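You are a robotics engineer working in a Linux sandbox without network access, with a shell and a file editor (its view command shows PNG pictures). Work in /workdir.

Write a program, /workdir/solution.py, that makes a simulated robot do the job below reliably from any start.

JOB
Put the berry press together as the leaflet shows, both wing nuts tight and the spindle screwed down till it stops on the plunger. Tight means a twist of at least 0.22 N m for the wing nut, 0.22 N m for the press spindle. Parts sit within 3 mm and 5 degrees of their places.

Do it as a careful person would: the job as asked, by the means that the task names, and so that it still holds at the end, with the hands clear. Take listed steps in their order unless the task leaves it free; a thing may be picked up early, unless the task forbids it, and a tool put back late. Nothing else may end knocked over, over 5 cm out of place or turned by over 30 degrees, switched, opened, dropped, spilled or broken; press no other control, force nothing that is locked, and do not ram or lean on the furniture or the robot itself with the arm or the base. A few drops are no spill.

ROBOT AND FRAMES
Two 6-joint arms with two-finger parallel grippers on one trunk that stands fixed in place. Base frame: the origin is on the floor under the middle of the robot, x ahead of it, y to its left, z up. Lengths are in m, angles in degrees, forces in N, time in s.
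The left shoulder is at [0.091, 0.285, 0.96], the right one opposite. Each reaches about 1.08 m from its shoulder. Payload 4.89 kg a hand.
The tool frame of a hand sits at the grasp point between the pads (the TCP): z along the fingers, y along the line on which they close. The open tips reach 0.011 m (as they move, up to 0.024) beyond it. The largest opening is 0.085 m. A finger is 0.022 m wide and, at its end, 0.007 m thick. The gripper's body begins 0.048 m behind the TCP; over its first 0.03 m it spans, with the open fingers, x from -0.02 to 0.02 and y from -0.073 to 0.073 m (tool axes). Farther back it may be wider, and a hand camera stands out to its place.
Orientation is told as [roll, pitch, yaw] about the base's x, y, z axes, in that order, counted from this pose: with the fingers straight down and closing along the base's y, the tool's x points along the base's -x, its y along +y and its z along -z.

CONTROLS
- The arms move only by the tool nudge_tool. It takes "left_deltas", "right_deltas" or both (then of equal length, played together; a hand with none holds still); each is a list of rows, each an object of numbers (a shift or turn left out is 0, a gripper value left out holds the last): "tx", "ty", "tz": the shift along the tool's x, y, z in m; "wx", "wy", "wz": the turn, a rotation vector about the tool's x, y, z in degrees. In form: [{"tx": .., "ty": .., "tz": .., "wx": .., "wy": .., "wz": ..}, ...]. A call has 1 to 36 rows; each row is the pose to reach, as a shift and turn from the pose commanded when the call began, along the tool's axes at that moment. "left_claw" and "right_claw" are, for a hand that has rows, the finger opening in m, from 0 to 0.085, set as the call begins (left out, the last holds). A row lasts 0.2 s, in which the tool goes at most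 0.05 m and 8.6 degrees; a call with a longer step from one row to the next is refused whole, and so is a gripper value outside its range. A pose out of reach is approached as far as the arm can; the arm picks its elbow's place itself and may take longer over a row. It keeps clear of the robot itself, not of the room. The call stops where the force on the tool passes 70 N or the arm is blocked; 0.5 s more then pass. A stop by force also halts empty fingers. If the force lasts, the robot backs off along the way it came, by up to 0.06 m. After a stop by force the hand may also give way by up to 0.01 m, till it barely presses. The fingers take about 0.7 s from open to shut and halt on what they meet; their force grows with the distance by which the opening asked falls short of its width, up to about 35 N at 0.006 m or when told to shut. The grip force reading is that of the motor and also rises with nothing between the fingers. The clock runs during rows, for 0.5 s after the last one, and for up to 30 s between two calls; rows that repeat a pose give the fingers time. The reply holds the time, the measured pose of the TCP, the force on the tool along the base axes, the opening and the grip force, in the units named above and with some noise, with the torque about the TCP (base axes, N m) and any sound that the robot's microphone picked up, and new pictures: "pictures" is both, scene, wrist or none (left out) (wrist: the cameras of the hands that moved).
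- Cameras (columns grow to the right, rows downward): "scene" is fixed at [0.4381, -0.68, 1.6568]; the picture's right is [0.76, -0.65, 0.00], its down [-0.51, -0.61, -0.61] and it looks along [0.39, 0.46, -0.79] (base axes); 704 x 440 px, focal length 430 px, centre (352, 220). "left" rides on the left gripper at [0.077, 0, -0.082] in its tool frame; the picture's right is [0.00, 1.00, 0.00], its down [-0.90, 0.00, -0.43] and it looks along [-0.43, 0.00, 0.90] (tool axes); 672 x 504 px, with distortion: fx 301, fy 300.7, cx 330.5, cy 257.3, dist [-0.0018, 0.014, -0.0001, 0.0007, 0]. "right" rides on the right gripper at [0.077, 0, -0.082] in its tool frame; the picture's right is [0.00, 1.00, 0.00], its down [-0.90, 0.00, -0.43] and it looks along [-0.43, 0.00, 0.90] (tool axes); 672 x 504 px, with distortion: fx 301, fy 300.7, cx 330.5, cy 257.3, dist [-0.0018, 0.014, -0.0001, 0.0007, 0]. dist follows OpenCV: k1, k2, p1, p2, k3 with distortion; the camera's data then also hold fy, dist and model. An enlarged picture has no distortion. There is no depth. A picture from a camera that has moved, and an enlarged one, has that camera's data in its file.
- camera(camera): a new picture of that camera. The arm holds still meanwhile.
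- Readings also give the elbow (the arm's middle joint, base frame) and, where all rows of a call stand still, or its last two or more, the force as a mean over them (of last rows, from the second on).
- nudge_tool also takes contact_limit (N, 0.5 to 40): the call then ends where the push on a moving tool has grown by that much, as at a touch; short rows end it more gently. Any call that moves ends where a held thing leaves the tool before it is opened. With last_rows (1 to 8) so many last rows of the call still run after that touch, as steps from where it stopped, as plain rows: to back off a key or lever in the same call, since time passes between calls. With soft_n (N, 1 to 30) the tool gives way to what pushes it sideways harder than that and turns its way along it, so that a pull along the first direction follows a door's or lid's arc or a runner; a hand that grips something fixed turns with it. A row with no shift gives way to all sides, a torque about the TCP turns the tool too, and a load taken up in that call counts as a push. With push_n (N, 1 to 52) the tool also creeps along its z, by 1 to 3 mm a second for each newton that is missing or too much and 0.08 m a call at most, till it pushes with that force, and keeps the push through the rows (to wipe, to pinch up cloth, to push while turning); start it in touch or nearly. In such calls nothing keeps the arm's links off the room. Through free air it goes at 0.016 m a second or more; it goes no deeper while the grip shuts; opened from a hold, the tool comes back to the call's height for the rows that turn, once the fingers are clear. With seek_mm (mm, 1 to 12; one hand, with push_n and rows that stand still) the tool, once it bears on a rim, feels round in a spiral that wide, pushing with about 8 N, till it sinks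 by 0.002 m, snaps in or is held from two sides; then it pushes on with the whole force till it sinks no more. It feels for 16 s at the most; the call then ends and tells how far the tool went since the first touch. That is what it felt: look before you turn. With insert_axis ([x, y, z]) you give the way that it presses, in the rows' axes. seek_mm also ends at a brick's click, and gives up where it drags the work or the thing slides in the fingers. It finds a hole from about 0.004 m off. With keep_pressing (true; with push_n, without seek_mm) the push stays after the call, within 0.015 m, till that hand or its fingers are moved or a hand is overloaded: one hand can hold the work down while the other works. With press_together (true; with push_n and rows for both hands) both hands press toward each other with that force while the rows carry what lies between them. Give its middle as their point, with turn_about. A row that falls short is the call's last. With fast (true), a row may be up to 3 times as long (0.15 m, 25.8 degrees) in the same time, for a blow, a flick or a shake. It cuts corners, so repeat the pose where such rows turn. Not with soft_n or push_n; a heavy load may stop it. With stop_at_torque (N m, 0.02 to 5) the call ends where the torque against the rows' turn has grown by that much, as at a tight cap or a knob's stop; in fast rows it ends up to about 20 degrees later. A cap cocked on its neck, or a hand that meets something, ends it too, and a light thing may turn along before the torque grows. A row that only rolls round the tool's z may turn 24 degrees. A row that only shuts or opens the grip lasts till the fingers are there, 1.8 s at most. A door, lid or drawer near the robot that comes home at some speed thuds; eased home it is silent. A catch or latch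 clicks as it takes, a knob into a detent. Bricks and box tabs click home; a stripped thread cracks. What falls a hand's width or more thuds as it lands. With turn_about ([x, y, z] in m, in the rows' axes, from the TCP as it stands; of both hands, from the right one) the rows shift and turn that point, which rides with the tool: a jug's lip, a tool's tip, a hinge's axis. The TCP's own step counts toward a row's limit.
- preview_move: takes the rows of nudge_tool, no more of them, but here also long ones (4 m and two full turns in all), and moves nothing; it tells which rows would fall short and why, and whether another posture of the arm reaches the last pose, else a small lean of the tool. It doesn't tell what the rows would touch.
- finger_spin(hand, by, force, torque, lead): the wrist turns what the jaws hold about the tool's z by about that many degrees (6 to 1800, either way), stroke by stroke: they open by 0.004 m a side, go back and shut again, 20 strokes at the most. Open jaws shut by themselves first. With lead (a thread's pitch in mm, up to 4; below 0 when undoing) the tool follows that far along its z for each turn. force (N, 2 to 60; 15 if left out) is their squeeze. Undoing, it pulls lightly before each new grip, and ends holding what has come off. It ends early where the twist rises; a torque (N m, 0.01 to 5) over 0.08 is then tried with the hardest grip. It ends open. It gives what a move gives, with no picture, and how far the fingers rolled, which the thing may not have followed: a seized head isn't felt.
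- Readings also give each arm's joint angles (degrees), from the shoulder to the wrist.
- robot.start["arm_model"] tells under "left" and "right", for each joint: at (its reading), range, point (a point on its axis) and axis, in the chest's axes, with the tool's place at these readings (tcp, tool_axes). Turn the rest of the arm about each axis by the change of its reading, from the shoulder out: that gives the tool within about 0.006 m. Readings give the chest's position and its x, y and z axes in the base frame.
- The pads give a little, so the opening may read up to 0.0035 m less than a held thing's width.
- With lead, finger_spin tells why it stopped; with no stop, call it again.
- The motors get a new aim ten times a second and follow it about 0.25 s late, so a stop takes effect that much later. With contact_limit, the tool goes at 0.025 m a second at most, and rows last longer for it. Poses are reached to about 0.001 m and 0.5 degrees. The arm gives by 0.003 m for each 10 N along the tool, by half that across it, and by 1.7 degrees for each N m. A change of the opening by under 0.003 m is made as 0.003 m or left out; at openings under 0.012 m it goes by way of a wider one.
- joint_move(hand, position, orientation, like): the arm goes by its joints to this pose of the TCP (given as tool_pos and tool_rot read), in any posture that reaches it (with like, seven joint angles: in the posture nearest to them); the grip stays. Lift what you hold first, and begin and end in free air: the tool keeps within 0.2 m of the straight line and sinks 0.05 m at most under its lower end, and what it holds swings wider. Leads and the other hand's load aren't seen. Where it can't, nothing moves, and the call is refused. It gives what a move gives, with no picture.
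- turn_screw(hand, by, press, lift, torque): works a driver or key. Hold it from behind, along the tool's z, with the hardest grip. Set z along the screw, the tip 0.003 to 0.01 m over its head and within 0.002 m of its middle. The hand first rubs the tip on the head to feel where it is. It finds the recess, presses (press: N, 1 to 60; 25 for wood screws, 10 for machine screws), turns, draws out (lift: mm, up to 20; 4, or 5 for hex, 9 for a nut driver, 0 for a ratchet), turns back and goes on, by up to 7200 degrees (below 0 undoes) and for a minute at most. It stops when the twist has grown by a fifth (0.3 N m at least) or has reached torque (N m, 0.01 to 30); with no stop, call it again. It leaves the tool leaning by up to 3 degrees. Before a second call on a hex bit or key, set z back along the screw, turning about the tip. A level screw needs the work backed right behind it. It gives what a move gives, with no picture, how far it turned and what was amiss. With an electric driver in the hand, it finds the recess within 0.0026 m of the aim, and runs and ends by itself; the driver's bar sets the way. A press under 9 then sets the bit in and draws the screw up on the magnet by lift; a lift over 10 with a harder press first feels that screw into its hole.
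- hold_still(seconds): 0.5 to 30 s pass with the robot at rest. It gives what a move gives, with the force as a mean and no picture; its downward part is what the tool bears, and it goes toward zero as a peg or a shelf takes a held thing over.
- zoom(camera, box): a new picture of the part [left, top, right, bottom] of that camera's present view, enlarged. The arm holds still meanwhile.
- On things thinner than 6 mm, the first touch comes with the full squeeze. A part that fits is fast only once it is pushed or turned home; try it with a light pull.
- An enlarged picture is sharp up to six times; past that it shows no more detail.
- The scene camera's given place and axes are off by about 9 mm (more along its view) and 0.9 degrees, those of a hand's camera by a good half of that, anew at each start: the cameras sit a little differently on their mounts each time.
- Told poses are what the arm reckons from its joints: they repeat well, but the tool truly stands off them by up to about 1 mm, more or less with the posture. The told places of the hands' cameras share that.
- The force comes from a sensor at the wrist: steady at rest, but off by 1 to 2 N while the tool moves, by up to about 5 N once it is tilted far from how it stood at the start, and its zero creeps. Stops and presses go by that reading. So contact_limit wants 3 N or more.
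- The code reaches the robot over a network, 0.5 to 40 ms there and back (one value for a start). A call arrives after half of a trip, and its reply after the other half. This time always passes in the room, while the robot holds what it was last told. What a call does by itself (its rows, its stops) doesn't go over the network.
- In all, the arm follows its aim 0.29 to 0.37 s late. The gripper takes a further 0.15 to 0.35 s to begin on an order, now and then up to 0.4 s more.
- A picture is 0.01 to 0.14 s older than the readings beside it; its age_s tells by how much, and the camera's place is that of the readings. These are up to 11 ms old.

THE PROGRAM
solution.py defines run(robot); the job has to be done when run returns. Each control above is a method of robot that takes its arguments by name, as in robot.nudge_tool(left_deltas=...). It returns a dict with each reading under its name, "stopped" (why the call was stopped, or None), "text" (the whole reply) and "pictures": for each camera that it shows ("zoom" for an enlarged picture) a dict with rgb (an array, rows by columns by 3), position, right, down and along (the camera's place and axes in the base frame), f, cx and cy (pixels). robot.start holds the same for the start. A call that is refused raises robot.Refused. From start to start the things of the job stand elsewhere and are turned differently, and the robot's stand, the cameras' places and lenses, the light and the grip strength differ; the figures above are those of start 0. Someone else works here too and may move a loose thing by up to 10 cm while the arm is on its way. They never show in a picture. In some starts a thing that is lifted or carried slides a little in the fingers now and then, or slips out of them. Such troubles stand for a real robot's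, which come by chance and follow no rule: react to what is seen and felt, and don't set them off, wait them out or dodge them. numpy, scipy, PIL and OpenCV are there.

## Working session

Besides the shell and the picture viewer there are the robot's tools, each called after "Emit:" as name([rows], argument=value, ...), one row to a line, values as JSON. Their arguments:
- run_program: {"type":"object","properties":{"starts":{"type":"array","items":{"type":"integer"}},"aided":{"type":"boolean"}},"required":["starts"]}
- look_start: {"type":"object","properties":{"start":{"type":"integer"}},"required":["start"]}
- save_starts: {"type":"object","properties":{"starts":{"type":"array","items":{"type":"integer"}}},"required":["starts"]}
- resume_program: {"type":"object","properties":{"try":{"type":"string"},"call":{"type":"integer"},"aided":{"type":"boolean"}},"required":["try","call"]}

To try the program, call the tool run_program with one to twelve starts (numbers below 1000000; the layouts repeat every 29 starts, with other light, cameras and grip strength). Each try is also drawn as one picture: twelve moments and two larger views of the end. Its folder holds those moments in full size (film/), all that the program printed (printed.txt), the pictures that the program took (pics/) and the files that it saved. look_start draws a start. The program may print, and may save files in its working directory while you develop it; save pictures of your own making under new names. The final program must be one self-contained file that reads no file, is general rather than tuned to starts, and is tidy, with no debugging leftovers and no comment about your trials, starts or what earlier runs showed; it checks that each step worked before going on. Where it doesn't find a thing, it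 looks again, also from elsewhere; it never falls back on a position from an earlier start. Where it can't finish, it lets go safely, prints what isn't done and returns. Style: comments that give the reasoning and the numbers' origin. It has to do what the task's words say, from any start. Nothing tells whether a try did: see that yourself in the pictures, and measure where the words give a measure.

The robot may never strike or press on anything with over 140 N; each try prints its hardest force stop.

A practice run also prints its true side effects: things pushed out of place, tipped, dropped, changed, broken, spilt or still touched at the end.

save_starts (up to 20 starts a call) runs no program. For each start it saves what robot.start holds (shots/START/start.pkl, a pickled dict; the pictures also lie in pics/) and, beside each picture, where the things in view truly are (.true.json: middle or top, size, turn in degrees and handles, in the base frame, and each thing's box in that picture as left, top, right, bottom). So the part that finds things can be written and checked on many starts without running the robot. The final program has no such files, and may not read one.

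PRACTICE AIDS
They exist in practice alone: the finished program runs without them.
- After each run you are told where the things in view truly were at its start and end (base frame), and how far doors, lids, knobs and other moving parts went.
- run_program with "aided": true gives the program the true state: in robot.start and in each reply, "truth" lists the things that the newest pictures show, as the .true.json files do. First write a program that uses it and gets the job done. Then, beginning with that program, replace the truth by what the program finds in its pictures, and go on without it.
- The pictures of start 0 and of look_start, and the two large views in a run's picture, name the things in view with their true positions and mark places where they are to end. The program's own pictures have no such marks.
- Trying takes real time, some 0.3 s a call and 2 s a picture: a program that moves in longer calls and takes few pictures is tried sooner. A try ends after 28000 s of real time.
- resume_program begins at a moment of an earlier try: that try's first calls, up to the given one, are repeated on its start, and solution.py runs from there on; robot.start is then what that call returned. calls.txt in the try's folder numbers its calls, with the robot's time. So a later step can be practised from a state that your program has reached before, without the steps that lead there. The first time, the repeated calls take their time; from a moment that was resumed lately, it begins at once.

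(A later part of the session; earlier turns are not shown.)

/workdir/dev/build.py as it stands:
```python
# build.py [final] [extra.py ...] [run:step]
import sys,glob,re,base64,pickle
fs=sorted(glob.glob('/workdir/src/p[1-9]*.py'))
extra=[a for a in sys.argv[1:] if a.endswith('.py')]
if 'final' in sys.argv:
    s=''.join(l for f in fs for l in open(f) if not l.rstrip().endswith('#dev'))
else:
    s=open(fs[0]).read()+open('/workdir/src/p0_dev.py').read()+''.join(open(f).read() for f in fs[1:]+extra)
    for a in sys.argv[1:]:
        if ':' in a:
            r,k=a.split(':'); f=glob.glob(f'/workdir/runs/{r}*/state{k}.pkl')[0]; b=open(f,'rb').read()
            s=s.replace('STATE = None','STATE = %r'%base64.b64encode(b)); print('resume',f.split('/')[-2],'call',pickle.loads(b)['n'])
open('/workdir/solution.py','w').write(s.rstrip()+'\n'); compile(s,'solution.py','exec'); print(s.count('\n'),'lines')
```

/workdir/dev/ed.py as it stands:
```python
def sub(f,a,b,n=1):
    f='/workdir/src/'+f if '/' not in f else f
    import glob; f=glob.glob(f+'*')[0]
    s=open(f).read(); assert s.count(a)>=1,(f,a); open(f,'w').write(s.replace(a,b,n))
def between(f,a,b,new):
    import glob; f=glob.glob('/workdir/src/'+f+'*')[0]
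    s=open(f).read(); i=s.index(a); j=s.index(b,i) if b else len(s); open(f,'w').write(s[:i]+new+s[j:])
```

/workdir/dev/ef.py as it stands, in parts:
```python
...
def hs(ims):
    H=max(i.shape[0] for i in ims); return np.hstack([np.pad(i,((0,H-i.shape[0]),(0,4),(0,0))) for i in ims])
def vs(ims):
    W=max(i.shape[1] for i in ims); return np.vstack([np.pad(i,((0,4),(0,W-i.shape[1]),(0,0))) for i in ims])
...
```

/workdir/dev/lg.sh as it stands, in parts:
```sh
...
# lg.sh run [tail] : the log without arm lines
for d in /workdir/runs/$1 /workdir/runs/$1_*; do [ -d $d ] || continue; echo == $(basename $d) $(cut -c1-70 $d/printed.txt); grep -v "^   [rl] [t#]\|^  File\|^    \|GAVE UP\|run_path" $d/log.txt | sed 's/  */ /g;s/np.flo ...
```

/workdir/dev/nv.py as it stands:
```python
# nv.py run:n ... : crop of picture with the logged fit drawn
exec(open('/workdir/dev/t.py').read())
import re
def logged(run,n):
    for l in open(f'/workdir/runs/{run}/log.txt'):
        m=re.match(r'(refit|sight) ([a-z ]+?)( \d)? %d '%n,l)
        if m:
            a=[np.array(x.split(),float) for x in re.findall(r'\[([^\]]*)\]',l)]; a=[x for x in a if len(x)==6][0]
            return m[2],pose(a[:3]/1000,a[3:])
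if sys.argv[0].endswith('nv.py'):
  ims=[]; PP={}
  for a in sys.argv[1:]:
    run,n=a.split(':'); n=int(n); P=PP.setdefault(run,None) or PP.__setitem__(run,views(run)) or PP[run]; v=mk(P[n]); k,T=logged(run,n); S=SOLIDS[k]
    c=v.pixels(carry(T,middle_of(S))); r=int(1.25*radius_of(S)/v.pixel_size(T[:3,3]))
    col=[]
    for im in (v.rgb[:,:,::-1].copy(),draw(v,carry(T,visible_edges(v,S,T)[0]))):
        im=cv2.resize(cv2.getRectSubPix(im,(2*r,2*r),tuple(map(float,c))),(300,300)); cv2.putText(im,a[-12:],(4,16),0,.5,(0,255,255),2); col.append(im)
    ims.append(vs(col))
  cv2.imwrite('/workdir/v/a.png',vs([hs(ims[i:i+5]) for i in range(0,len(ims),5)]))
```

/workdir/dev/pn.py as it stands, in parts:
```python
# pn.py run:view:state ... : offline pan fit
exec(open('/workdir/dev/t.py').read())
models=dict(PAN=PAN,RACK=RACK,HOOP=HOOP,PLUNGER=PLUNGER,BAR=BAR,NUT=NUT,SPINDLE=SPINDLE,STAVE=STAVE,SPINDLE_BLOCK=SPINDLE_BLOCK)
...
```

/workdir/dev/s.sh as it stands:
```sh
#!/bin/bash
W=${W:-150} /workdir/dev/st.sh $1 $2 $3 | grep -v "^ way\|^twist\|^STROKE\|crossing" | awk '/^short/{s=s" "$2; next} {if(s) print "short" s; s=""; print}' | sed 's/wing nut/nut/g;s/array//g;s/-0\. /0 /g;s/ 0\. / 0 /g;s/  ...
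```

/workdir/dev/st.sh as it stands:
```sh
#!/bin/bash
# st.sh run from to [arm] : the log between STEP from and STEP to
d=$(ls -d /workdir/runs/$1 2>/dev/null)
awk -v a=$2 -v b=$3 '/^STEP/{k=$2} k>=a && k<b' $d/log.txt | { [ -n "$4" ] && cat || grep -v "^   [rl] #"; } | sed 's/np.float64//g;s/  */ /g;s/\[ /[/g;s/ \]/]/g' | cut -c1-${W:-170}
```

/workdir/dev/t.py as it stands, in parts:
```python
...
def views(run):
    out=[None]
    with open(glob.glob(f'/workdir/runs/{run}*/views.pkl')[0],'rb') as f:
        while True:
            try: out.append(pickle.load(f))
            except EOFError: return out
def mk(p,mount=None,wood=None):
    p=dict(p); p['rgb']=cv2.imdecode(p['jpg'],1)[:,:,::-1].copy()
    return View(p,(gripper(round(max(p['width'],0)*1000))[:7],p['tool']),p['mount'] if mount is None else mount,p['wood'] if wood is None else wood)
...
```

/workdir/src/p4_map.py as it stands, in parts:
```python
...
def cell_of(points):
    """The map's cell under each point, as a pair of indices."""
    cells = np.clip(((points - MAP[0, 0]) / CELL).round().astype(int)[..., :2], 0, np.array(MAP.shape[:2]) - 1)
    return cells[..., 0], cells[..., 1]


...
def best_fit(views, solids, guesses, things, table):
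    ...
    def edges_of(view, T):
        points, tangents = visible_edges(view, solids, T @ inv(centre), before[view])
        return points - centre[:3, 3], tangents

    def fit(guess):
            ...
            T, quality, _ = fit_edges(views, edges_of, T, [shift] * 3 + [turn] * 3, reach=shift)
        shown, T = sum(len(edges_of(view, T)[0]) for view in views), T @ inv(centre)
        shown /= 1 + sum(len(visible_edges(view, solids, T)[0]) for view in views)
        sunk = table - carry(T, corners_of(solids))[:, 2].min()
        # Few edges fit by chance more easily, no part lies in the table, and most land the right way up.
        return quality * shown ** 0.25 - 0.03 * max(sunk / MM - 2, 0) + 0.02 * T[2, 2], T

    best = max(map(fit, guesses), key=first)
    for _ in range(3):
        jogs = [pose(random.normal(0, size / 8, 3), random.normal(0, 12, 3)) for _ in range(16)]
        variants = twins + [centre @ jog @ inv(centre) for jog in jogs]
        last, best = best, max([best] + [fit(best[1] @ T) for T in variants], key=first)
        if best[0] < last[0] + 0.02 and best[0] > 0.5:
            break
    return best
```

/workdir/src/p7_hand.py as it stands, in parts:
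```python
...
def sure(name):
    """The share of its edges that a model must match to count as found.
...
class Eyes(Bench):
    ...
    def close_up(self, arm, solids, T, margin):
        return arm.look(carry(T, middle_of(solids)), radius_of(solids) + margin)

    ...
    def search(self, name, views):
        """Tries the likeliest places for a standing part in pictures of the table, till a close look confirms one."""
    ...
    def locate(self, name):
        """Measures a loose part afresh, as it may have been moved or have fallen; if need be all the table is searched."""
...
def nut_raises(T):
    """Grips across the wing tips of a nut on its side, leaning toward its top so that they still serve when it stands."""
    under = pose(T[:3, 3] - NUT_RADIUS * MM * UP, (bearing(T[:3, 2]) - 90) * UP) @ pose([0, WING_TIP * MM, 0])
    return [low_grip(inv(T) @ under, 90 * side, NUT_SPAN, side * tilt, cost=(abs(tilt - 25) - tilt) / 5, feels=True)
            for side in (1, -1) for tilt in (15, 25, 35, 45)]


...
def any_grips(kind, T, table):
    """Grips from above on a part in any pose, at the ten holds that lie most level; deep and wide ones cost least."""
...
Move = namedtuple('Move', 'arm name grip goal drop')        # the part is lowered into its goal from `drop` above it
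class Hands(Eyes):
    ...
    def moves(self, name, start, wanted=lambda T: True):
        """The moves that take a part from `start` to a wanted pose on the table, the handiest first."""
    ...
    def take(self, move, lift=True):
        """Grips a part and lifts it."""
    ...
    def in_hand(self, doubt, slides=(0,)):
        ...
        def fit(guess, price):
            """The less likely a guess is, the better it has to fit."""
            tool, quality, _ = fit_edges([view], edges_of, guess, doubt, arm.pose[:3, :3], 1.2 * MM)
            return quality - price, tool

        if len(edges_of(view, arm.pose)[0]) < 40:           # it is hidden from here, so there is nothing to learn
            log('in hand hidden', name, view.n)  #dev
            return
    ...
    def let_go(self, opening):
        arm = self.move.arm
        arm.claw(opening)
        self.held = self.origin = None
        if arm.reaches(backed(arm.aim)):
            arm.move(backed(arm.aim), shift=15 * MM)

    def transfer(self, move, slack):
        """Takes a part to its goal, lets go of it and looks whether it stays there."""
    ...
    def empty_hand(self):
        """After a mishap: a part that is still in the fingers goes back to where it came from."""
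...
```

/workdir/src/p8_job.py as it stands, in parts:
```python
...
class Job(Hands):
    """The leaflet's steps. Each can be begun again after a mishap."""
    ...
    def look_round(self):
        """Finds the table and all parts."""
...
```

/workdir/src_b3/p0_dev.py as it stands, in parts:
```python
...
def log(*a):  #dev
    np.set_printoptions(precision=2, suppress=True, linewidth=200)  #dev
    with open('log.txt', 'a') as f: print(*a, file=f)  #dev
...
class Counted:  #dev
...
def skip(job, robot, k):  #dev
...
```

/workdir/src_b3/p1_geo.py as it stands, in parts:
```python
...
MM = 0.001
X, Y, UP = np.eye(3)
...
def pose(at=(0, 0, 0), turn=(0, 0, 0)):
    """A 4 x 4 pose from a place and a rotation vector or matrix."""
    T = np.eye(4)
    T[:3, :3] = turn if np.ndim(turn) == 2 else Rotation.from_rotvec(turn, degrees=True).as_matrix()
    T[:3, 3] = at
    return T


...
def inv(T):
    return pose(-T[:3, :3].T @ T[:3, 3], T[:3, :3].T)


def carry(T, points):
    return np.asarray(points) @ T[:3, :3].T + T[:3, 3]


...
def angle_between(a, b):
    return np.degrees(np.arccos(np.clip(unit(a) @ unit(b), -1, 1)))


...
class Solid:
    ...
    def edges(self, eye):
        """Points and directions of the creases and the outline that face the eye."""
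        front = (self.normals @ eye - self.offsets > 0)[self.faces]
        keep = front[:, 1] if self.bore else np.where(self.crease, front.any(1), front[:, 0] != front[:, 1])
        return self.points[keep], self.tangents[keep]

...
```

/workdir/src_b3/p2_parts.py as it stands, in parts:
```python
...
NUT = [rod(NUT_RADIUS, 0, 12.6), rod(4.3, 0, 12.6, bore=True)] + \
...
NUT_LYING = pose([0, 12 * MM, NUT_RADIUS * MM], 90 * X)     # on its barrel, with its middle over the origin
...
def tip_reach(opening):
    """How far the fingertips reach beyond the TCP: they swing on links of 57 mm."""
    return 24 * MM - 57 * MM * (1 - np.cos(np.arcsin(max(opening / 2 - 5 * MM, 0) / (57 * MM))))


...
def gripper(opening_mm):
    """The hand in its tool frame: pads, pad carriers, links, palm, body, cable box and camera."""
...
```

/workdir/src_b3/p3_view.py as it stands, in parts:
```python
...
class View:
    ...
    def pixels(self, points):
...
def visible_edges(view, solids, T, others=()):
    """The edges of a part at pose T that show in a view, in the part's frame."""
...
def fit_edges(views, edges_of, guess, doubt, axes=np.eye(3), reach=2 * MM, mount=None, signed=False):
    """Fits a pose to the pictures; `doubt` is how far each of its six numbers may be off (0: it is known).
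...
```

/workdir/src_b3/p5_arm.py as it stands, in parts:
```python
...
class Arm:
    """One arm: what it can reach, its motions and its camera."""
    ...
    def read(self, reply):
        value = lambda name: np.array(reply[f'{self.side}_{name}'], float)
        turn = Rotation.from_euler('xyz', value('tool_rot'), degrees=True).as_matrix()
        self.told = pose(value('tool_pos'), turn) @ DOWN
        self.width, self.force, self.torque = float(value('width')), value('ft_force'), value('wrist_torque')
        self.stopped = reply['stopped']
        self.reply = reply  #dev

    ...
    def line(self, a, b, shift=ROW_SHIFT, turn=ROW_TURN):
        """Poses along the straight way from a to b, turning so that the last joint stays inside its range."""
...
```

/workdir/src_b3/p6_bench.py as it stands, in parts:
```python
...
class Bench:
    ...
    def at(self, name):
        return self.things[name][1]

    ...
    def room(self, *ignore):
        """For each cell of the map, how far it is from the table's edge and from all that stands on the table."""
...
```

```bash
cd /workdir; for s in 1 9; do echo == $s; W=140 dev/s.sh 029_start$s 1 2 | awk '!s[$0]++' | grep -v "^   wider" | awk '/^sight/{k=$2$3; c[k]++; if(l==k && c[k]>0){next}; l=k; print; next} {l=""; print}' | head -44; done
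```

```text
== 1
STEP 1 call 74 real 151
sight nut 0 40 [964. 80.] [962.7 93.7 749.5 89.1 10.5 9.8] from last [-2. -2.] 0.7 0.99
TRIAL any tilt 90 roll -0 tool 15
TAKE left nut 0 [962.7 93.7 749.5 89.1 10.5 9.8] -> [726.6 -41.2 749.5 17.1 117.5 118.2] grip [-4.4 16.4 13. 23.6 93.9 -102.5] 0.0443
refit nut 0 41 [962.4 94.1 749.6 89.1 10.3 9.6] moved [-0.3 0.4 0.1] 0.75
in hand nut 0 42 [-0.1 -0.4 -0.2 -0.3 0 0.9] 0.82
in hand nut 0 43 [0.2 -0.3 0.1 0 0 0.5] 0.83
short -0.2
refit nut 0 44 [729. -42.1 749.6 19.9 117.4 118.2] moved [2.5 -0.8 0.1] 0.5
sight nut 0 46 [734. -28.] [729.9 -41.6 749.5 -37.8 -118.7 -129.6] from last [1. 3.] 0.65 0.99
TRIAL raise tilt 88 roll 18 tool 15
TAKE left nut 0 [729.9 -41.6 749.5 -37.8 -118.7 -129.6] -> [670. -100. 740.5 0 0 90.] grip [4.5 14.1 18.8 96.6 70.4 -71.2] 0.054
refit nut 0 47 [728.6 -41.6 749.6 38.5 120.4 127.5] moved [-1.3 0.1 0.1] 0.73
MISHAP the nut is not in the fingers
sight nut 0 49 [734. -54.] [721.5 -61. 749.4 55.9 84.3 89.6] from last [2. -24.] 0.58 0.99
TRIAL any tilt 88 roll 2 tool 15
TAKE right nut 0 [721.5 -61. 749.4 55.9 84.3 89.6] -> [659.3 -214.9 749.5 55.9 84.3 89.6] grip [4.7 16. 13.6 82.7 20.3 -43.6] 0.0443
refit nut 0 50 [720.3 -61.1 749.4 55.3 85. 90.2] moved [-1.2 -0.1 0.] 0.4
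in hand nut 0 51 [-0.3 -0.3 -0.1 0.3 0.2 -0.1] 0.33
 wider [0 -0.1 -6. 0 0.2 -0.1] 0.35
 wider [-0.2 0.1 -16. 0 0 0.1] 0.38
 wider [-0.1 0.4 -22.1 0 -0.5 0.] 0.41
in hand nut 0 52 [-0.1 0.3 6.1 -0.1 -0.2 0.1] 0.28
 wider [-0.2 0.4 9. 0.4 -0.1 -0.1] 0.32
 wider [-0.4 0.5 18.5 0.8 -0.5 -0.2] 0.34
 wider [-0.2 0.6 17.9 -0.7 0.5 -0.] 0.35
short 4.1
refit nut 0 53 [659.4 -217. 749.5 54. 88.4 89.9] moved [0.1 -2.1 -0.] 0.44
sight nut 0 55 [674. -212.] [661.3 -217.4 749.6 50. 86.7 92.2] from last [4. -0.] 0.56 0.99
TRIAL raise tilt 86 roll -1 tool 15
TAKE left nut 0 [661.3 -217.4 749.6 50. 86.7 92.2] -> [670. -40. 740.5 0 0 60.] grip [-0.2 14.2 19.2 82.3 83.5 -58.8] 0.054
refit nut 0 56 [661. -216.2 749.5 49.8 85.9 92.9] moved [-0.2 1.2 -0.1] 0.35
MISHAP the nut is no longer there
sight nut 0 58 [674. -212.] [661.5 -218. 749.5 36.6 90.6 77.4] from last [3. -0.] 0.72 0.99
TRIAL raise tilt 88 roll -18 tool 25
TAKE right nut 0 [661.5 -218. 749.5 36.6 90.6 77.4] -> [670. -270. 740.5 0 0 90.] grip [-4.8 14.6 20.1 71.7 99.1 -43.9] 0.054
refit nut 0 59 [660.9 -218.2 749.6 36.6 91.4 76.8] moved [-0.5 -0.2 0.1] 0.69
in hand nut 0 60 [0.4 -0.7 0.1 0.1 0.4 0.5] 0.78
in hand nut 0 61 [-0.1 0 0.3 -0.4 0.5 0.2] 0.89
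short -1.1
refit nut 0 62 [669.6 -269.6 740.1 -0.5 -0.1 89.6] moved [-0.4 0.4 -0.4] 0.69
sight nut 0 64 [672. -270.] [670.9 -269.6 740.3 -0.3 0.7 91.9] from last [2. -0.] 0.81 0.99
MISHAP high <= 0
sight nut 0 66 [672. -272.] [671. -269.4 740.3 -0.1 0.4 92.] from last [1. -3.] 0.81 0.99
== 9
STEP 1 call 74 real 155
sight nut 0 40 [924. 80.] [915.3 68.1 749.6 35.8 103.8 106.8] from last [2. 2.] 0.69 0.99
TRIAL any tilt 88 roll 0 tool 30
TAKE right nut 0 [915.3 68.1 749.6 35.8 103.8 106.8] -> [674.4 -240.9 749.3 22. -113.4 -116.6] grip [6.8 16.4 11.2 74.9 9.3 -52.5] 0.04
refit nut 0 41 [913.2 67.3 749.5 36.2 103.4 106.5] moved [-2. -0.7 -0.1] 0.64
in hand nut 0 42 [-0.3 0 0 0 -0.1 -0.] 0.24
 wider [-6.5 0.2 0 -0.1 -0.2 0.2] 0.37
 wider [-7.9 -0.5 0 -1.8 2.3 1.4] 0.49
in hand hidden nut 0 43
short 4.5
refit nut 0 44 [672.3 -239.2 749.3 24.5 -114.3 -116.1] moved [-2.1 1.6 0.] 0.1
sight nut 0 46 [658. -230.] [670.7 -234.1 749.4 76.6 -74.8 -93.6] from last [-12. 0.] 0.62 0.99
TRIAL raise tilt 91 roll -18 tool 35
TAKE right nut 0 [670.7 -234.1 749.4 76.6 -74.8 -93.6] -> [670. -230. 740.3 0 0 180.] grip [-5.1 15.4 22.8 110.3 -79.8 58.4] 0.054
refit nut 0 47 [669.8 -234.1 749.1 75.8 -74.5 -92.5] moved [-0.9 0 -0.2] 0.74
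MISHAP the nut is not in the fingers
sight nut 0 49 [678. -238.] [682.9 -250.9 749.4 37.8 -120.8 -126.2] from last [19. -7.] 0.68 0.99
TRIAL raise tilt 90 roll -16 tool 35
TAKE right nut 0 [682.9 -250.9 749.4 37.8 -120.8 -126.2] -> [670. -540. 740.3 0 0 -60.] grip [-4.5 15.3 23. 109.2 -81.6 57.] 0.054
refit nut 0 50 [682.2 -249.8 749.2 39.4 -120.5 -125.8] moved [-0.7 1. -0.2] 0.66
sight nut 0 52 [668. -250.] [680.5 -255.1 749.3 75.7 -74.8 -94.7] from last [-10. -11.] 0.63 0.99
TRIAL raise tilt 90 roll -18 tool 25
TAKE right nut 0 [680.5 -255.1 749.3 75.7 -74.8 -94.7] -> [670. -170. 740.3 0 0 180.] grip [-5. 15.3 19.6 103.2 -74.6 65.8] 0.054
refit nut 0 53 [679.5 -255.2 749.3 75.6 -75.1 -93.3] moved [-0.9 -0.2 0.] 0.73
sight nut 0 55 [722. -246.] [708.5 -248.5 749.3 49.1 82.7 64.2] from last [54. 6.] 0.76 0.99
TRIAL raise tilt 89 roll -18 tool 15
TAKE right nut 0 [708.5 -248.5 749.3 49.1 82.7 64.2] -> [670. -290. 740.3 0 0 90.] grip [-4.7 14.6 18.4 65.3 89.6 -49.6] 0.054
refit nut 0 56 [708.4 -248.6 749.3 48.5 83. 63.8] moved [-0.1 0 0.] 0.71
in hand nut 0 57 [-0.2 -0.2 0.1 0 0 0.2] 0.77
in hand nut 0 58 [-0.2 0 -0.5 0.6 0 -0.2] 0.34
 wider [-3.5 0 0 0.4 -0.5 -0.1] 0.68
short -0.9
refit nut 0 59 [667.5 -292.5 740.3 0 0 90.] moved [-2.5 -2.5 0.] 0.0
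sight nut 0 61 [672. -286.] [671.3 -289.3 740. -0.3 0.5 92.] from last [2. 4.] 0.83 0.99
MISHAP high <= 0
sight nut 0 63 [674. -290.] [671.1 -289.7 740.1 -0.3 0.6 92.1] from last [3. -1.] 0.81 0.99
sight nut 1 77 [1064. 108.] [1053.1 99.3 749.6 49.5 92.5 93.2] from last [1. 2.] 0.73 0.99
```

```bash
cd /workdir; for s in 1 9 2 12; do echo == $s; awk '/^TRIAL raise/{p=1; print; n=0; next} p&&/^refit/{q=1; next} p&&q&&/^   [lr] /{n++; if(n>=2&&n<=6) print} /^MISHAP|^in hand/{if(p)print substr($0,1,30); p=0;q=0}' runs/029_start$s/log.txt | sed 's/  */ /g; s/\[ /[/g; s/{.contact_limit.: /{/' | cut -d' ' -f1,4- | sed -E 's/\[[0-9.]+ -?[0-9.]+ ([0-9.]+) ?\] err/z \1 err/; s/\] \[[^]]*\] F/] F/; s/Tz [-0-9.]+ //' | cut -c1-100; done
```

```text
== 1
TRIAL 88 roll 18 tool 15
 t206 z 765. err [0.9 -0.2 0.4] F [0.7 0.2 0.2] w 54.4 {6} 
 t207 z 762.7 err [0.3 -0.5 4.1] F [0.8 0.2 1.1] w 54.4 {4} the force on the tool changed by as much
 t208 z 764.9 err [-0.5 0.6 0.2] F [0.3 -1.1 -0.3] w 54.4 
 t210 z 767.3 err [0.5 0.6 2.5] F [1.1 0. 0.3] w 0.0 c0 the held thing left the tool 
MISHAP nut is not in 
TRIAL 86 roll -1 tool 15
MISHAP nut is no long
TRIAL 88 roll -18 tool 25
 t288 z 765. err [0.1 -0.5 -0.4] F [0.5 0. 0.7] w 54.4 {6} 
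 t290 z 763. err [0.4 -0.3 3.6] F [0.6 0.2 1.3] w 54.4 {4} the force on the tool changed by as much 
 t291 z 765.3 err [-0.6 0.3 0.4] F [0.9 0.4 0. ] w 54.4 
 t293 z 765.4 err [-0.2 0.2 0.3] F [0.6 0. 0.6] w 43.5 c0 
 t294 z 784.5 err [-0.5 0.3 -0.6] F [0.7 -0.2 0. ] w 43.5 
in nut 0 60 [0.4 -0
== 9
TRIAL 91 roll -18 tool 35
 t193 z 765.2 err [-0.5 0.4 0.1] F [-0.5 -1.2 -0.4] w 54.3 {6} 
 t195 z 760.8 err [0.3 0.1 1.7] F [-0.1 -1.2 0.5] w 54.3 {4} the force on the tool changed by as muc
 t196 z 762.7 err [0.3 0.2 0.2] F [-0.4 -1. -0.5] w 54.3 
 t198 z 763.7 err [-0.2 -0. 1.1] F [-1.2 -0.3 2.2] w 0.0 c0 
MISHAP nut is not in 
TRIAL 90 roll -16 tool 35
 t215 z 765.1 err [-0.1 -0.2 0.1] F [-0.4 0. -1.6] w 54.3 {6} 
 t217 z 760.8 err [0.2 0.1 1.8] F [0. -0.2 -1.1] w 54.3 {4} the force on the tool changed by as much
 t218 z 762.3 err [0.3 -0.2 -0.2] F [-0.1 0.1 -1.5] w 54.3 
 t221 z 763.9 err [-0.7 0.3 1.5] F [-3.1 -1.1 4. ] w 14.8 c0 
MISHAP nut is not in 
TRIAL 90 roll -18 tool 25
 t238 z 765.6 err [-0.5 -0.2 0.4] F [-0.4 -0.9 -0.5] w 54.0 {6} 
 t240 z 760.7 err [0.2 -0.3 1.5] F [-0.7 -1.7 2.4] w 54.0 {4} 
 t241 z 760.8 err [0.2 0.5 -1.7] F [-0.6 -1.3 0.3] w 54.0 
 t242 z 763.4 err [-0.1 1. 2.6] F [-1. 2.5 5.7] w 0.0 c0 
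MISHAP nut is not in 
TRIAL 89 roll -18 tool 15
 t259 z 764.4 err [0.1 0.1 -0.4] F [0. 0.6 0. ] w 54.3 {6} 
 t261 z 759.7 err [0. -0.1 0.9] F [-0.5 0. 2.6] w 54.3 {4} 
 t262 z 761.8 err [0. 0. 0.1] F [-0.4 0.4 -0.1] w 54.3 
 t264 z 761.9 err [0.1 -0.1 0.1] F [-1. 0.4 2.4] w 43.5 c0 
 t265 z 781.1 err [-0.4 -0.2 -0.7] F [-0.1 0.5 -0.8] w 43.5 
in nut 0 57 [-0.2 -0
== 2
TRIAL 87 roll -15 tool 25
 t227 z 763.9 err [0.3 -0.7 -0.4] F [-1.3 1.4 1.2] w 54.4 {6} 
 t228 z 763.9 err [0.8 -0.3 5.6] F [-0.5 1.6 0.9] w 54.4 {4} the force on the tool changed by as muc
 t229 z 765.9 err [-0.2 0.5 0.1] F [-1.6 1.7 -0.6] w 54.4 
 t231 z 765.8 err [-0.2 0.1 -0.1] F [-1.3 1.3 -0.5] w 43.6 c0 
 t232 z 785.8 err [-0. -0. -0.1] F [-1.2 1.7 -0.7] w 43.6 
in nut 0 54 [0.8 0
TRIAL 89 roll -3 tool 15
 t362 z 764.6 err [0.2 0.7 -0.4] F [0.2 0.6 0. ] w 48.4 {6} 
 t364 z 764.9 err [0. 0.3 0.1] F [0.4 0.4 0. ] w 40.4 c0 
 t365 z 785.6 err [-0.1 0.1 0.8] F [0. 0.1 -0.4] w 40.4 
in nut 1 80 [0.4 1
TRIAL 92 roll 1 tool 25
 t404 z 765.3 err [0.4 -0.5 0.4] F [-0.3 -1.7 1. ] w 54.0 {6} 
 t406 z 763.1 err [0.3 -0.2 4.2] F [-0.2 -1.3 1.2] w 54.0 {4} the force on the tool changed by as mu
 t407 z 765.1 err [0.2 0.7 0.1] F [0.3 -1.4 0.4] w 54.0 
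 t409 z 765.2 err [0.1 0.3 0.2] F [-0.1 -1.7 0.4] w 43.6 c0 
 t410 z 785. err [-0.2 0.4 -0. ] F [-0.3 -1.4 -0.3] w 43.6 
in nut 1 86 [0.2 -0
== 12
TRIAL 89 roll -18 tool 25
 t189 z 764.8 err [0.4 0. 0.1] F [-1.9 -2.3 1.1] w 54.1 {6} 
 t191 z 763.6 err [0.6 -0.3 4.9] F [-1.5 -2.3 1.4] w 54.1 {4} the force on the tool changed by as mu
 t192 z 764.8 err [-0.5 0.2 -0.7] F [-1.5 -1.8 0.6] w 54.1 
 t194 z 765.2 err [-0.1 0.1 0.1] F [-1.5 -1.6 0.6] w 43.6 c0 
 t195 z 785. err [-0.1 0.2 -0.1] F [-1.8 -1.8 0. ] w 43.6 
in nut 0 48 [-0.1 -0
TRIAL 86 roll 2 tool 15
 t300 z 765. err [-0.2 -0.1 -0.1] F [-0.2 0.7 -0.4] w 44.9 {6} 
 t301 z 765.1 err [-0.1 -0. 0.1] F [0. 0.7 -0.5] w 36.3 c0 
 t302 z 785.4 err [0. -0. 0.4] F [0.2 1.2 -1.7] w 36.3 
in nut 1 76 [0.4 -0
TRIAL 90 roll -18 tool 25
 t362 z 764.7 err [0.2 0.2 -0.1] F [-0.1 0.8 -0.6] w 54.1 {6} 
 t363 z 763.2 err [0. 0.2 4.4] F [0.2 1.2 -0.6] w 54.1 {4} the force on the tool changed by as much 
 t364 z 765. err [0.2 -0.1 -0.1] F [0. 1.2 -1.2] w 54.1 
 t366 z 765.2 err [0.1 -0.1 0.2] F [0. 1.1 -1.5] w 43.6 c0 
 t368 z 784.6 err [0.1 -0.1 -0.4] F [0.2 0.7 -1.7] w 43.6 
in nut 1 88 [0.6 0
```

```bash
cd /workdir; cat > /tmp/e2.py <<'E'
exec(open('/workdir/dev/ed.py').read())
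sub('p7','''            """The less likely a guess is, the better it has to fit."""
            tool, quality, _ = fit_edges([view], edges_of, guess, doubt, arm.pose[:3, :3], 1.2 * MM)
            return quality - price, tool

        if len(edges_of(view, arm.pose)[0]) < 40:           # it is hidden from here, so there is nothing to learn
''','''            """The less likely a guess is, the better it has to fit; and it gains nothing by hiding edges."""
            tool, quality, _ = fit_edges([view], edges_of, guess, doubt, arm.pose[:3, :3], 1.2 * MM)
            return quality * min(len(edges_of(view, tool)[0]) / expected, 1) - price, tool

        expected = len(edges_of(view, arm.pose)[0])
        if expected < 40:                                   # it is hidden from here, so there is nothing to learn
''')
sub('p7','''        for _ in range(3):
            if quality < sure(name) + 0.15:
                quality, tool = max([(quality, tool)] + [fit(tool @ T, 0.08) for T in jogs], key=first)
''','''        for price in (0.1, 0.15):
            if quality < sure(name) + 0.15:
                quality, tool = max([(quality, tool)] + [fit(tool @ T, price) for T in jogs], key=first)
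''')
E
python /tmp/e2.py; cat > dev/x_nut.py <<'E'
def run(robot):
    robot = Counted(robot); job = Job(robot)
    skip(job, robot, 0); job.look_round(); skip(job, robot, 1)
    rng = np.random.default_rng(int(job.at('pan')[0, 3] * 1e4)); t0 = time.time(); tally = []; plain = Arm.claw; V = ['']
    def claw(arm, o):
        if o or not V[0]: return plain(arm, o)
        pic = lambda: job.close_up(arm, NUT, job.at(name), 8 * MM).n
        n = pic(); ws = []
        for w in {'A': [0], 'B': [41.5, 0], 'C': [47, 41.5, 0]}[V[0]]:
            plain(arm, w * MM); pic(); ws.append(round(arm.width * 1000, 1))
            if w and arm.width < 42.3 * MM and w < 42: break
        log('SHUT', V[0], n, ws)
    Arm.claw = claw; job.in_hand = lambda *a: None
    name = min(('wing nut 0', 'wing nut 1'), key=lambda n: job.at(n)[0, 3])
    for k in range(40):
        if time.time() - t0 > 750: break
        V[0] = ''
        try:
            job.locate(name); T = job.at(name); roll = np.degrees(np.arcsin(T[2, 0]))
            if T[2, 2] > .9: name = 'wing nut %d' % (1 - int(name[-1])); continue
            takes = [(arm, g) for arm in (job.right, job.left) for _, g in job.takes(arm, name, T, nut_raises(T))] if abs(T[2, 2]) < .2 and abs(roll) > 10 and job.room(name)[cell_of(T[:3, 3])] > .04 else []
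            if not takes:
                job.ways = lambda n, s: [(any_grips('wing nut', s, job.table), NUT_LYING)]
                move = next(job.moves(name, T)); del job.ways
                job.transfer(move, 14 * MM); continue
            arm, g = takes[rng.integers(len(takes))]; V[0] = 'ABC'[k % 3]; G = T @ g.pose
            log('TRIAL', arm.side, 'roll %.0f' % roll, 'tool', round(angle_between(G[:3, 2], -UP)), 'cam', 'up' if G[2, 0] > 0 else 'down')
            job.take(Move(arm, name, g, T, .02), lift=False); tally.append(V[0] + '+'); job.let_go(g.opening); job.move = None
        except (Trouble, ValueError) as e:
            log('MISHAP', e); tally.append(V[0] + '-'); job.empty_hand()
    print(tally)
E
python dev/build.py dev/x_nut.py
```

```text
2135 lines
```

Emit:
run_program(starts=[1,9])

```text
start 1: the program crashed; ended at 138 s after 77 calls; force stops 0; side effects: none; picture: runs/030_start1/film.png
truly, at the start (base frame, m): press pan middle [0.845, -0.159, 0.846], turned -84.0 degrees; oak stave middle [0.7, 0.25, 0.798], turned -90.0 degrees; oak stave middle [0.7, 0.212, 0.798], turned -90.0 degrees; oak stave middle [0.7, 0.174, 0.798], turned -90.0 degrees; oak stave middle [0.7, 0.136, 0.798], turned -90.0 degrees; oak stave middle [0.7, 0.098, 0.798], turned -90.0 degrees; oak stave middle [0.7, 0.06, 0.798], turned -90.0 degrees; oak stave middle [0.82, 0.25, 0.798], turned -90.0 degrees; oak stave middle [0.82, 0.212, 0.798], turned -90.0 degrees; oak stave middle [0.82, 0.174, 0.798], turned -90.0 degrees; oak stave middle [0.82, 0.136, 0.798], turned -90.0 degrees; oak stave middle [0.82, 0.098, 0.798], turned -90.0 degrees; oak stave middle [0.82, 0.06, 0.798], turned -90.0 degrees; wooden plunger middle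 [0.663, -0.548, 0.798], turned -54.0 degrees; top hoop middle [0.729, -0.395, 0.747], turned -85.0 degrees; crossbar middle [0.88, -0.61, 0.753], turned 32.0 degrees
truly, at the end (base frame, m): press pan middle [0.845, -0.159, 0.846], turned -84.0 degrees; oak stave middle [0.7, 0.25, 0.798], turned -90.0 degrees; oak stave middle [0.7, 0.212, 0.798], turned -90.0 degrees; oak stave middle [0.7, 0.174, 0.798], turned -90.0 degrees; oak stave middle [0.7, 0.136, 0.798], turned -90.0 degrees; oak stave middle [0.7, 0.098, 0.798], turned -90.0 degrees; oak stave middle [0.7, 0.06, 0.798], turned -90.0 degrees; oak stave middle [0.82, 0.25, 0.798], turned -90.0 degrees; oak stave middle [0.82, 0.212, 0.798], turned -90.0 degrees; oak stave middle [0.82, 0.174, 0.798], turned -90.0 degrees; oak stave middle [0.82, 0.136, 0.798], turned -90.0 degrees; oak stave middle [0.82, 0.098, 0.798], turned -90.0 degrees; oak stave middle [0.82, 0.06, 0.798], turned -90.0 degrees; wooden plunger middle [0.663, -0.548, 0.798], turned -54.0 degrees; top hoop middle [0.729, -0.395, 0.747], turned -85.0 degrees; crossbar middle [0.88, -0.61, 0.753], turned 32.0 degrees
Traceback (most recent call last):
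  File "solution.py", line 2128, in run
    move = next(job.moves(name, T)); del job.ways
StopIteration

start 9: the program ran to its end; ended at 1024 s after 545 calls; force stops 1, the hardest at 70 N; side effects: none; picture: runs/030_start9/film.png
truly, at the start (base frame, m): press pan middle [0.825, -0.1, 0.846], turned -90.0 degrees; oak stave middle [0.7, 0.3, 0.798], turned -90.0 degrees; oak stave middle [0.7, 0.262, 0.798], turned -90.0 degrees; oak stave middle [0.7, 0.224, 0.798], turned -90.0 degrees; oak stave middle [0.7, 0.186, 0.798], turned -90.0 degrees; oak stave middle [0.7, 0.148, 0.798], turned -90.0 degrees; oak stave middle [0.7, 0.11, 0.798], turned -90.0 degrees; oak stave middle [0.82, 0.3, 0.798], turned -90.0 degrees; oak stave middle [0.82, 0.262, 0.798], turned -90.0 degrees; oak stave middle [0.82, 0.224, 0.798], turned -90.0 degrees; oak stave middle [0.82, 0.186, 0.798], turned -90.0 degrees; oak stave middle [0.82, 0.148, 0.798], turned -90.0 degrees; oak stave middle [0.82, 0.11, 0.798], turned -90.0 degrees; wooden plunger middle [0.787, -0.616, 0.798], turned -117.0 degrees; top hoop middle [0.727, -0.416, 0.747], turned 140.0 degrees; crossbar middle [0.864, -0.393, 0.753], turned -86.0 degrees
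truly, at the end (base frame, m): press pan middle [0.825, -0.1, 0.846], turned -90.0 degrees; oak stave middle [0.7, 0.3, 0.798], turned -90.0 degrees; oak stave middle [0.7, 0.262, 0.798], turned -90.0 degrees; oak stave middle [0.7, 0.224, 0.798], turned -90.0 degrees; oak stave middle [0.7, 0.186, 0.798], turned -90.0 degrees; oak stave middle [0.7, 0.148, 0.798], turned -90.0 degrees; oak stave middle [0.7, 0.11, 0.798], turned -90.0 degrees; oak stave middle [0.82, 0.3, 0.798], turned -90.0 degrees; oak stave middle [0.82, 0.262, 0.798], turned -90.0 degrees; oak stave middle [0.82, 0.224, 0.798], turned -90.0 degrees; oak stave middle [0.82, 0.186, 0.798], turned -90.0 degrees; oak stave middle [0.82, 0.148, 0.798], turned -90.0 degrees; oak stave middle [0.82, 0.11, 0.798], turned -90.0 degrees; wooden plunger middle [0.787, -0.616, 0.798], turned -117.0 degrees; top hoop middle [0.727, -0.416, 0.747], turned 140.0 degrees; crossbar middle [0.864, -0.393, 0.753], turned -86.0 degrees
['B+', 'A-', 'B+', 'A-', 'B+', 'C-', '-', 'B+', 'C+', 'A-', 'C+', 'A+', 'B+', 'C+']
```

```bash
cd /workdir; grep "^TRIAL\|^SHUT\|^MISHAP" runs/030_start9/log.txt | cut -c1-130; grep -B3 -A3 "passed\|70 N\|overload" runs/030_start9/log.txt | grep -v "^sight" | cut -c1-220 | head -14
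```

```text
TRIAL left roll -14 tool 25 cam down
SHUT B 46 [42.0]
TRIAL right roll -17 tool 45 cam up
SHUT A 55 [12.0]
MISHAP the wing nut is not in the fingers
TRIAL right roll -17 tool 35 cam down
SHUT B 60 [42.0]
TRIAL right roll 15 tool 35 cam down
SHUT A 69 [0.0]
MISHAP the wing nut is not in the fingers
TRIAL right roll 17 tool 15 cam up
SHUT B 74 [43.5, 43.5]
TRIAL left roll 19 tool 15 cam up
SHUT C 80 [47.1, 42.4, 30.4]
MISHAP the wing nut is not in the fingers
MISHAP the wing nut could not be lifted
TRIAL left roll -18 tool 35 cam down
SHUT B 98 [42.0]
TRIAL right roll -17 tool 25 cam down
SHUT C 111 [47.1, 43.1, 43.1]
TRIAL right roll -17 tool 35 cam up
SHUT A 126 [0.0]
MISHAP the wing nut is not in the fingers
TRIAL right roll -17 tool 35 cam down
SHUT C 154 [47.1, 41.6]
TRIAL right roll -17 tool 25 cam down
SHUT A 170 [43.5]
TRIAL right roll 17 tool 15 cam down
SHUT B 185 [43.5, 43.5]
TRIAL right roll -17 tool 45 cam up
SHUT C 201 [46.7, 42.4, 41.2]
   r #236 t397 [ 620.9 -292.7  785.7] err [-0.3 -0.2 -0.1] [ 0.2 -0.  -0. ] F [-0.3 -0.2 -0.2] Tz 0.020 w 52.1    
   r #237 t399 [ 621.1 -292.7  765.8] err [-0.1 -0.2 -0. ] [-0.3  0.1 -0. ] F [ 0.1 -0.2  0. ] Tz 0.010 w 52.1  {'contact_limit': 6}  
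   r #238 t401 [ 622.6 -293.1  772.3] err [ 1.5 -0.5  6.5] [-0.4 -0.2 -0.1] F [-1.2 -1.  15.2] Tz -0.010 w 14.4 c0   
   r #239 t402 [ 622.4 -292.2  777.8] err [ 1.3  0.4 -8. ] [-0.1 -0.6 -0. ] F [0.  0.7 5.2] Tz 0.000 w 0.0   the force on the tool passed its limit at 70 N (the readings are from after the stop) 
MISHAP the wing nut could not be lifted
   r #240 t404 [ 622.4 -292.2  777.8] err [0. 0. 0.] [-0.   0.1 -0. ] F [-0.2  0.  -0.3] Tz 0.000 w 52.1 c52   
   r #241 t406 [ 622.6 -292.3  816.3] err [ 0.6 -0.3 -1.5] [-0.   0.1 -0. ] F [-0.3 -0.1 -0.6] Tz 0.000 w 52.1    
```

```bash
cd /workdir; python - <<'E'
exec(open('/workdir/dev/t.py').read())
P=views('030_start9'); ims=[]
for n in [46,47,55,56,60,61, 69,70,80,81,82,83, 98,99,126,127,154,156, 74,76,201,202,203,204]:
    im=mk(P[n]).rgb[:,:,::-1]; im=cv2.resize(im,(280,210),interpolation=cv2.INTER_AREA); cv2.putText(im,str(n),(4,16),0,.5,(0,255,255),2); ims.append(im)
cv2.imwrite('v/a.png',vs([hs(ims[i:i+6]) for i in range(0,len(ims),6)]))
E
```

```text
(no output)
```

View /workdir/v/a.png

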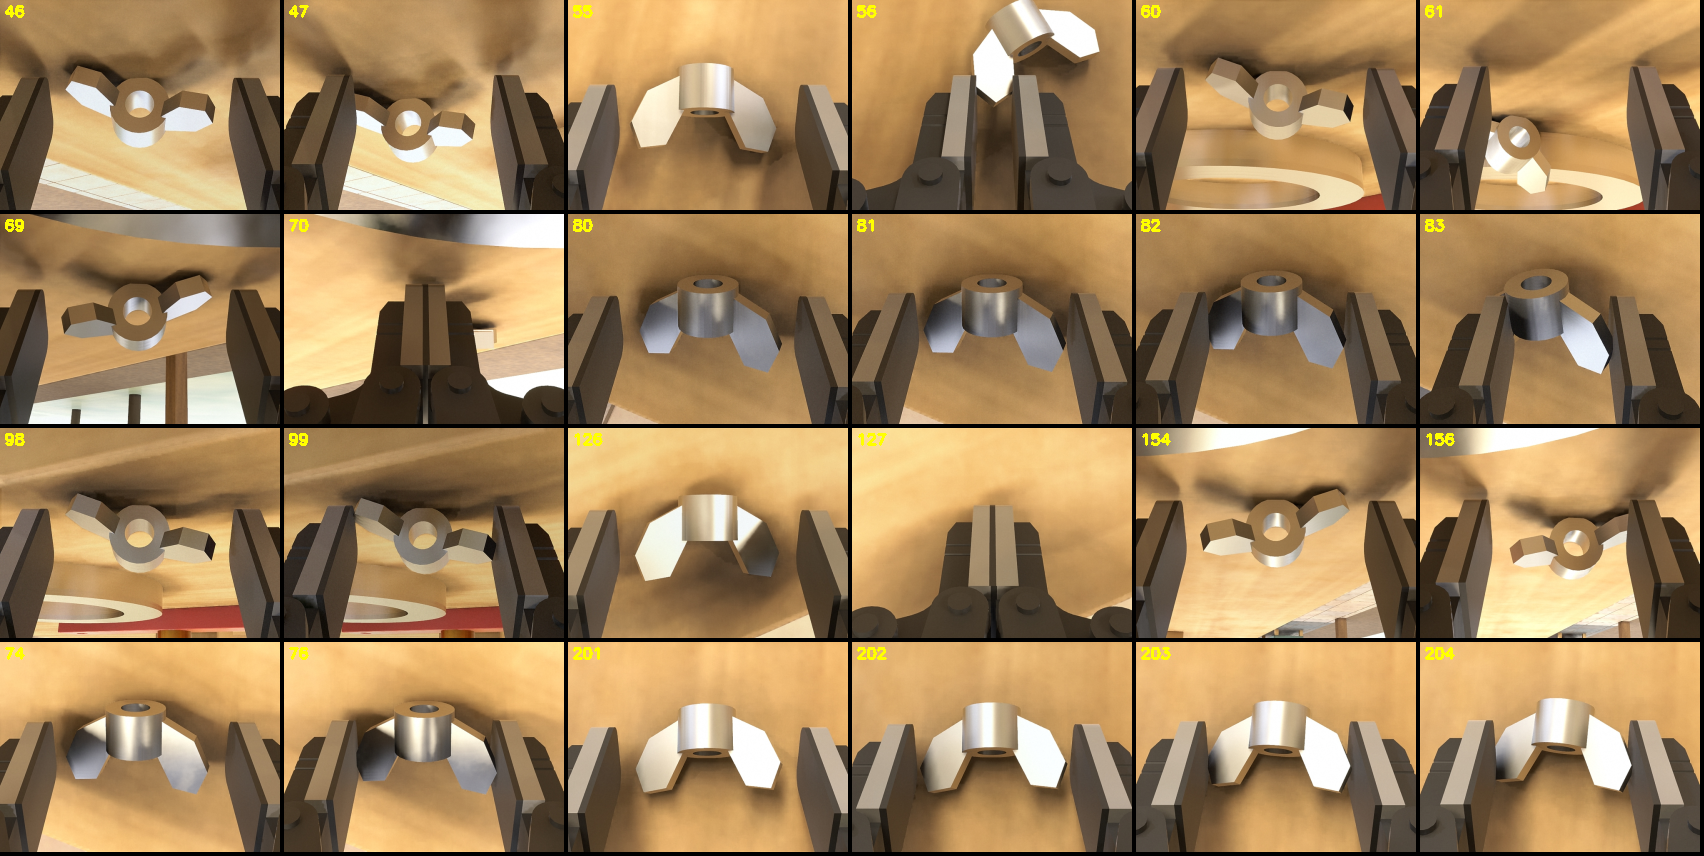

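```bash
cd /workdir; cat > /tmp/m.py <<'E'
exec(open('/workdir/dev/nv.py').read())
run='030_start9'; P=views(run); L=open(f'runs/{run}/log.txt').read().split('\n')
for i,l in enumerate(L):
    if not l.startswith('SHUT'): continue
    n=int(l.split()[2]); j=max(k for k in range(i) if L[k].startswith('TRIAL')); _,T=logged(run,n-1)
    zs=[(re.search(r'\[ *[\d.]+ +-?[\d.]+ +([\d.]+) *\] err',x)[1],re.search(r'F \[ *\S+ +\S+ +([-\d.]+)',x)[1],'S' if 'changed' in x else '') for x in L[j:i] if re.match(r'   [lr] #',x)]
    k=len(l.split('[')[1].split(','))
    v=mk(P[n]); e=lambda v,S:visible_edges(v,NUT,S); S,q,_=fit_edges([v],e,T,[2*MM]*3+[3]*3); tool=P[n]['tool']
    low=min((1,-1),key=lambda s:carry(S,np.array([s*.022,0,.0168]))[2]); tip=max((carry(S,np.array([low*.022,y*.0025,.0168])) for y in(1,-1)),key=lambda p:p[2])
    t=carry(inv(tool),tip)*1000; side=np.sign(tool[2,0])
    print(L[j][6:],l[4:].split(None,2)[2],'|',*[f'{a}/{b}{c}' for a,b,c in zs[-3-k:-k]],'| nut z %.1f'%(S[2,3]*1000-749),'q %.2f'%q,'tip from side edge %.1f behind end %.1f'%(11+side*t[0],tip_reach(.044)*1000-t[2]))
E
python /tmp/m.py; grep "^calibrated\|^pan " runs/030_start9/log.txt; python - <<'E'
exec(open('/workdir/dev/t.py').read())
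P=views('030_start9'); ims=[]
for n in [98,202]:
    v=mk(P[n]); T=P[n]['tool']; g=gripper(round(P[n]['width']*1000)); im=v.rgb[:,:,::-1].copy()
    for s in (g[0],g[3]):
        c=v.pixels(carry(T,s.corners)).round().astype(int)
        for a in range(4):
            for p,q in ((a,(a+1)%4),(4+a,4+(a+1)%4),(a,a+4)): cv2.line(im,tuple(map(int,c[p])),tuple(map(int,c[q])),(0,255,0),1)
    ims.append(im)
cv2.imwrite('v/a.png',hs(ims))
E
```

```text
left roll -14 tool 25 cam down [42.0] | 764.7/0.8 764.6/1.8S 766./1. | nut z 0.4 q 0.78 tip from side edge 6.5 behind end 1.4
right roll -17 tool 45 cam up [12.0] | 763.6/-1.8 759./-1.1S 760./-2.3 | nut z -0.5 q 0.60 tip from side edge 6.1 behind end 3.4
right roll -17 tool 35 cam down [42.0] | 765./-0.9 759.9/-0.7 761.1/-1. | nut z -0.7 q 0.76 tip from side edge 7.5 behind end 3.2
right roll 15 tool 35 cam down [0.0] | 764.1/1.6 761.3/2.S 763./1.4 | nut z -0.8 q 0.81 tip from side edge 7.3 behind end 1.5
right roll 17 tool 15 cam up [43.5, 43.5] | 764.9/0.5 759.9/3.2 761.4/0.2 | nut z -0.6 q 0.78 tip from side edge 8.4 behind end 4.4
left roll 19 tool 15 cam up [47.1, 42.4, 30.4] | 764.8/0.4 763.6/0.9S 765.6/-0.4 | nut z 0.9 q 0.76 tip from side edge 7.2 behind end 1.1
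left roll -18 tool 35 cam down [42.0] | 765.3/-1.3 763.5/0.2S 765./-1.6 | nut z 0.7 q 0.86 tip from side edge 4.4 behind end 1.7
right roll -17 tool 25 cam down [47.1, 43.1, 43.1] | 764.2/-0.7 759.9/2.1 760.5/-0.5 | nut z -0.9 q 0.78 tip from side edge 6.8 behind end 4.9
right roll -17 tool 35 cam up [0.0] | 764.6/-0.4 760.3/-0.5S 762.2/-0.6 | nut z 0.5 q 0.64 tip from side edge 6.4 behind end 3.7
right roll -17 tool 35 cam down [47.1, 41.6] | 764.9/2. 760.3/2.7S 762.2/1.7 | nut z -0.9 q 0.79 tip from side edge 7.3 behind end 1.8
right roll -17 tool 25 cam down [43.5] | 765.5/1.5 760.1/4.8 761.1/1.5 | nut z -0.9 q 0.75 tip from side edge 7.5 behind end 3.9
right roll 17 tool 15 cam down [43.5, 43.5] | 764.3/1.1 760./1.5S 761.9/0.9 | nut z -0.9 q 0.69 tip from side edge 8.3 behind end 3.5
right roll -17 tool 45 cam up [46.7, 42.4, 41.2] | 763.7/2.2 759.4/3.2S 760.4/1.8 | nut z -0.3 q 0.61 tip from side edge 6.2 behind end 3.0
calibrated right [ 840.9 -100.9  740.5    0.     0.     0. ] 0.9 [ -0.91   0.81 -14.18   0.5    0.11  -0.08]
calibrated left [701.5 204.9 742.2   0.    0.   90.2] 0.92 [ 2.5  -1.89 -1.56 -0.55  0.15 -0.18]
pan [ 840.9 -100.9  740.5    0.     0.   -90. ]
```

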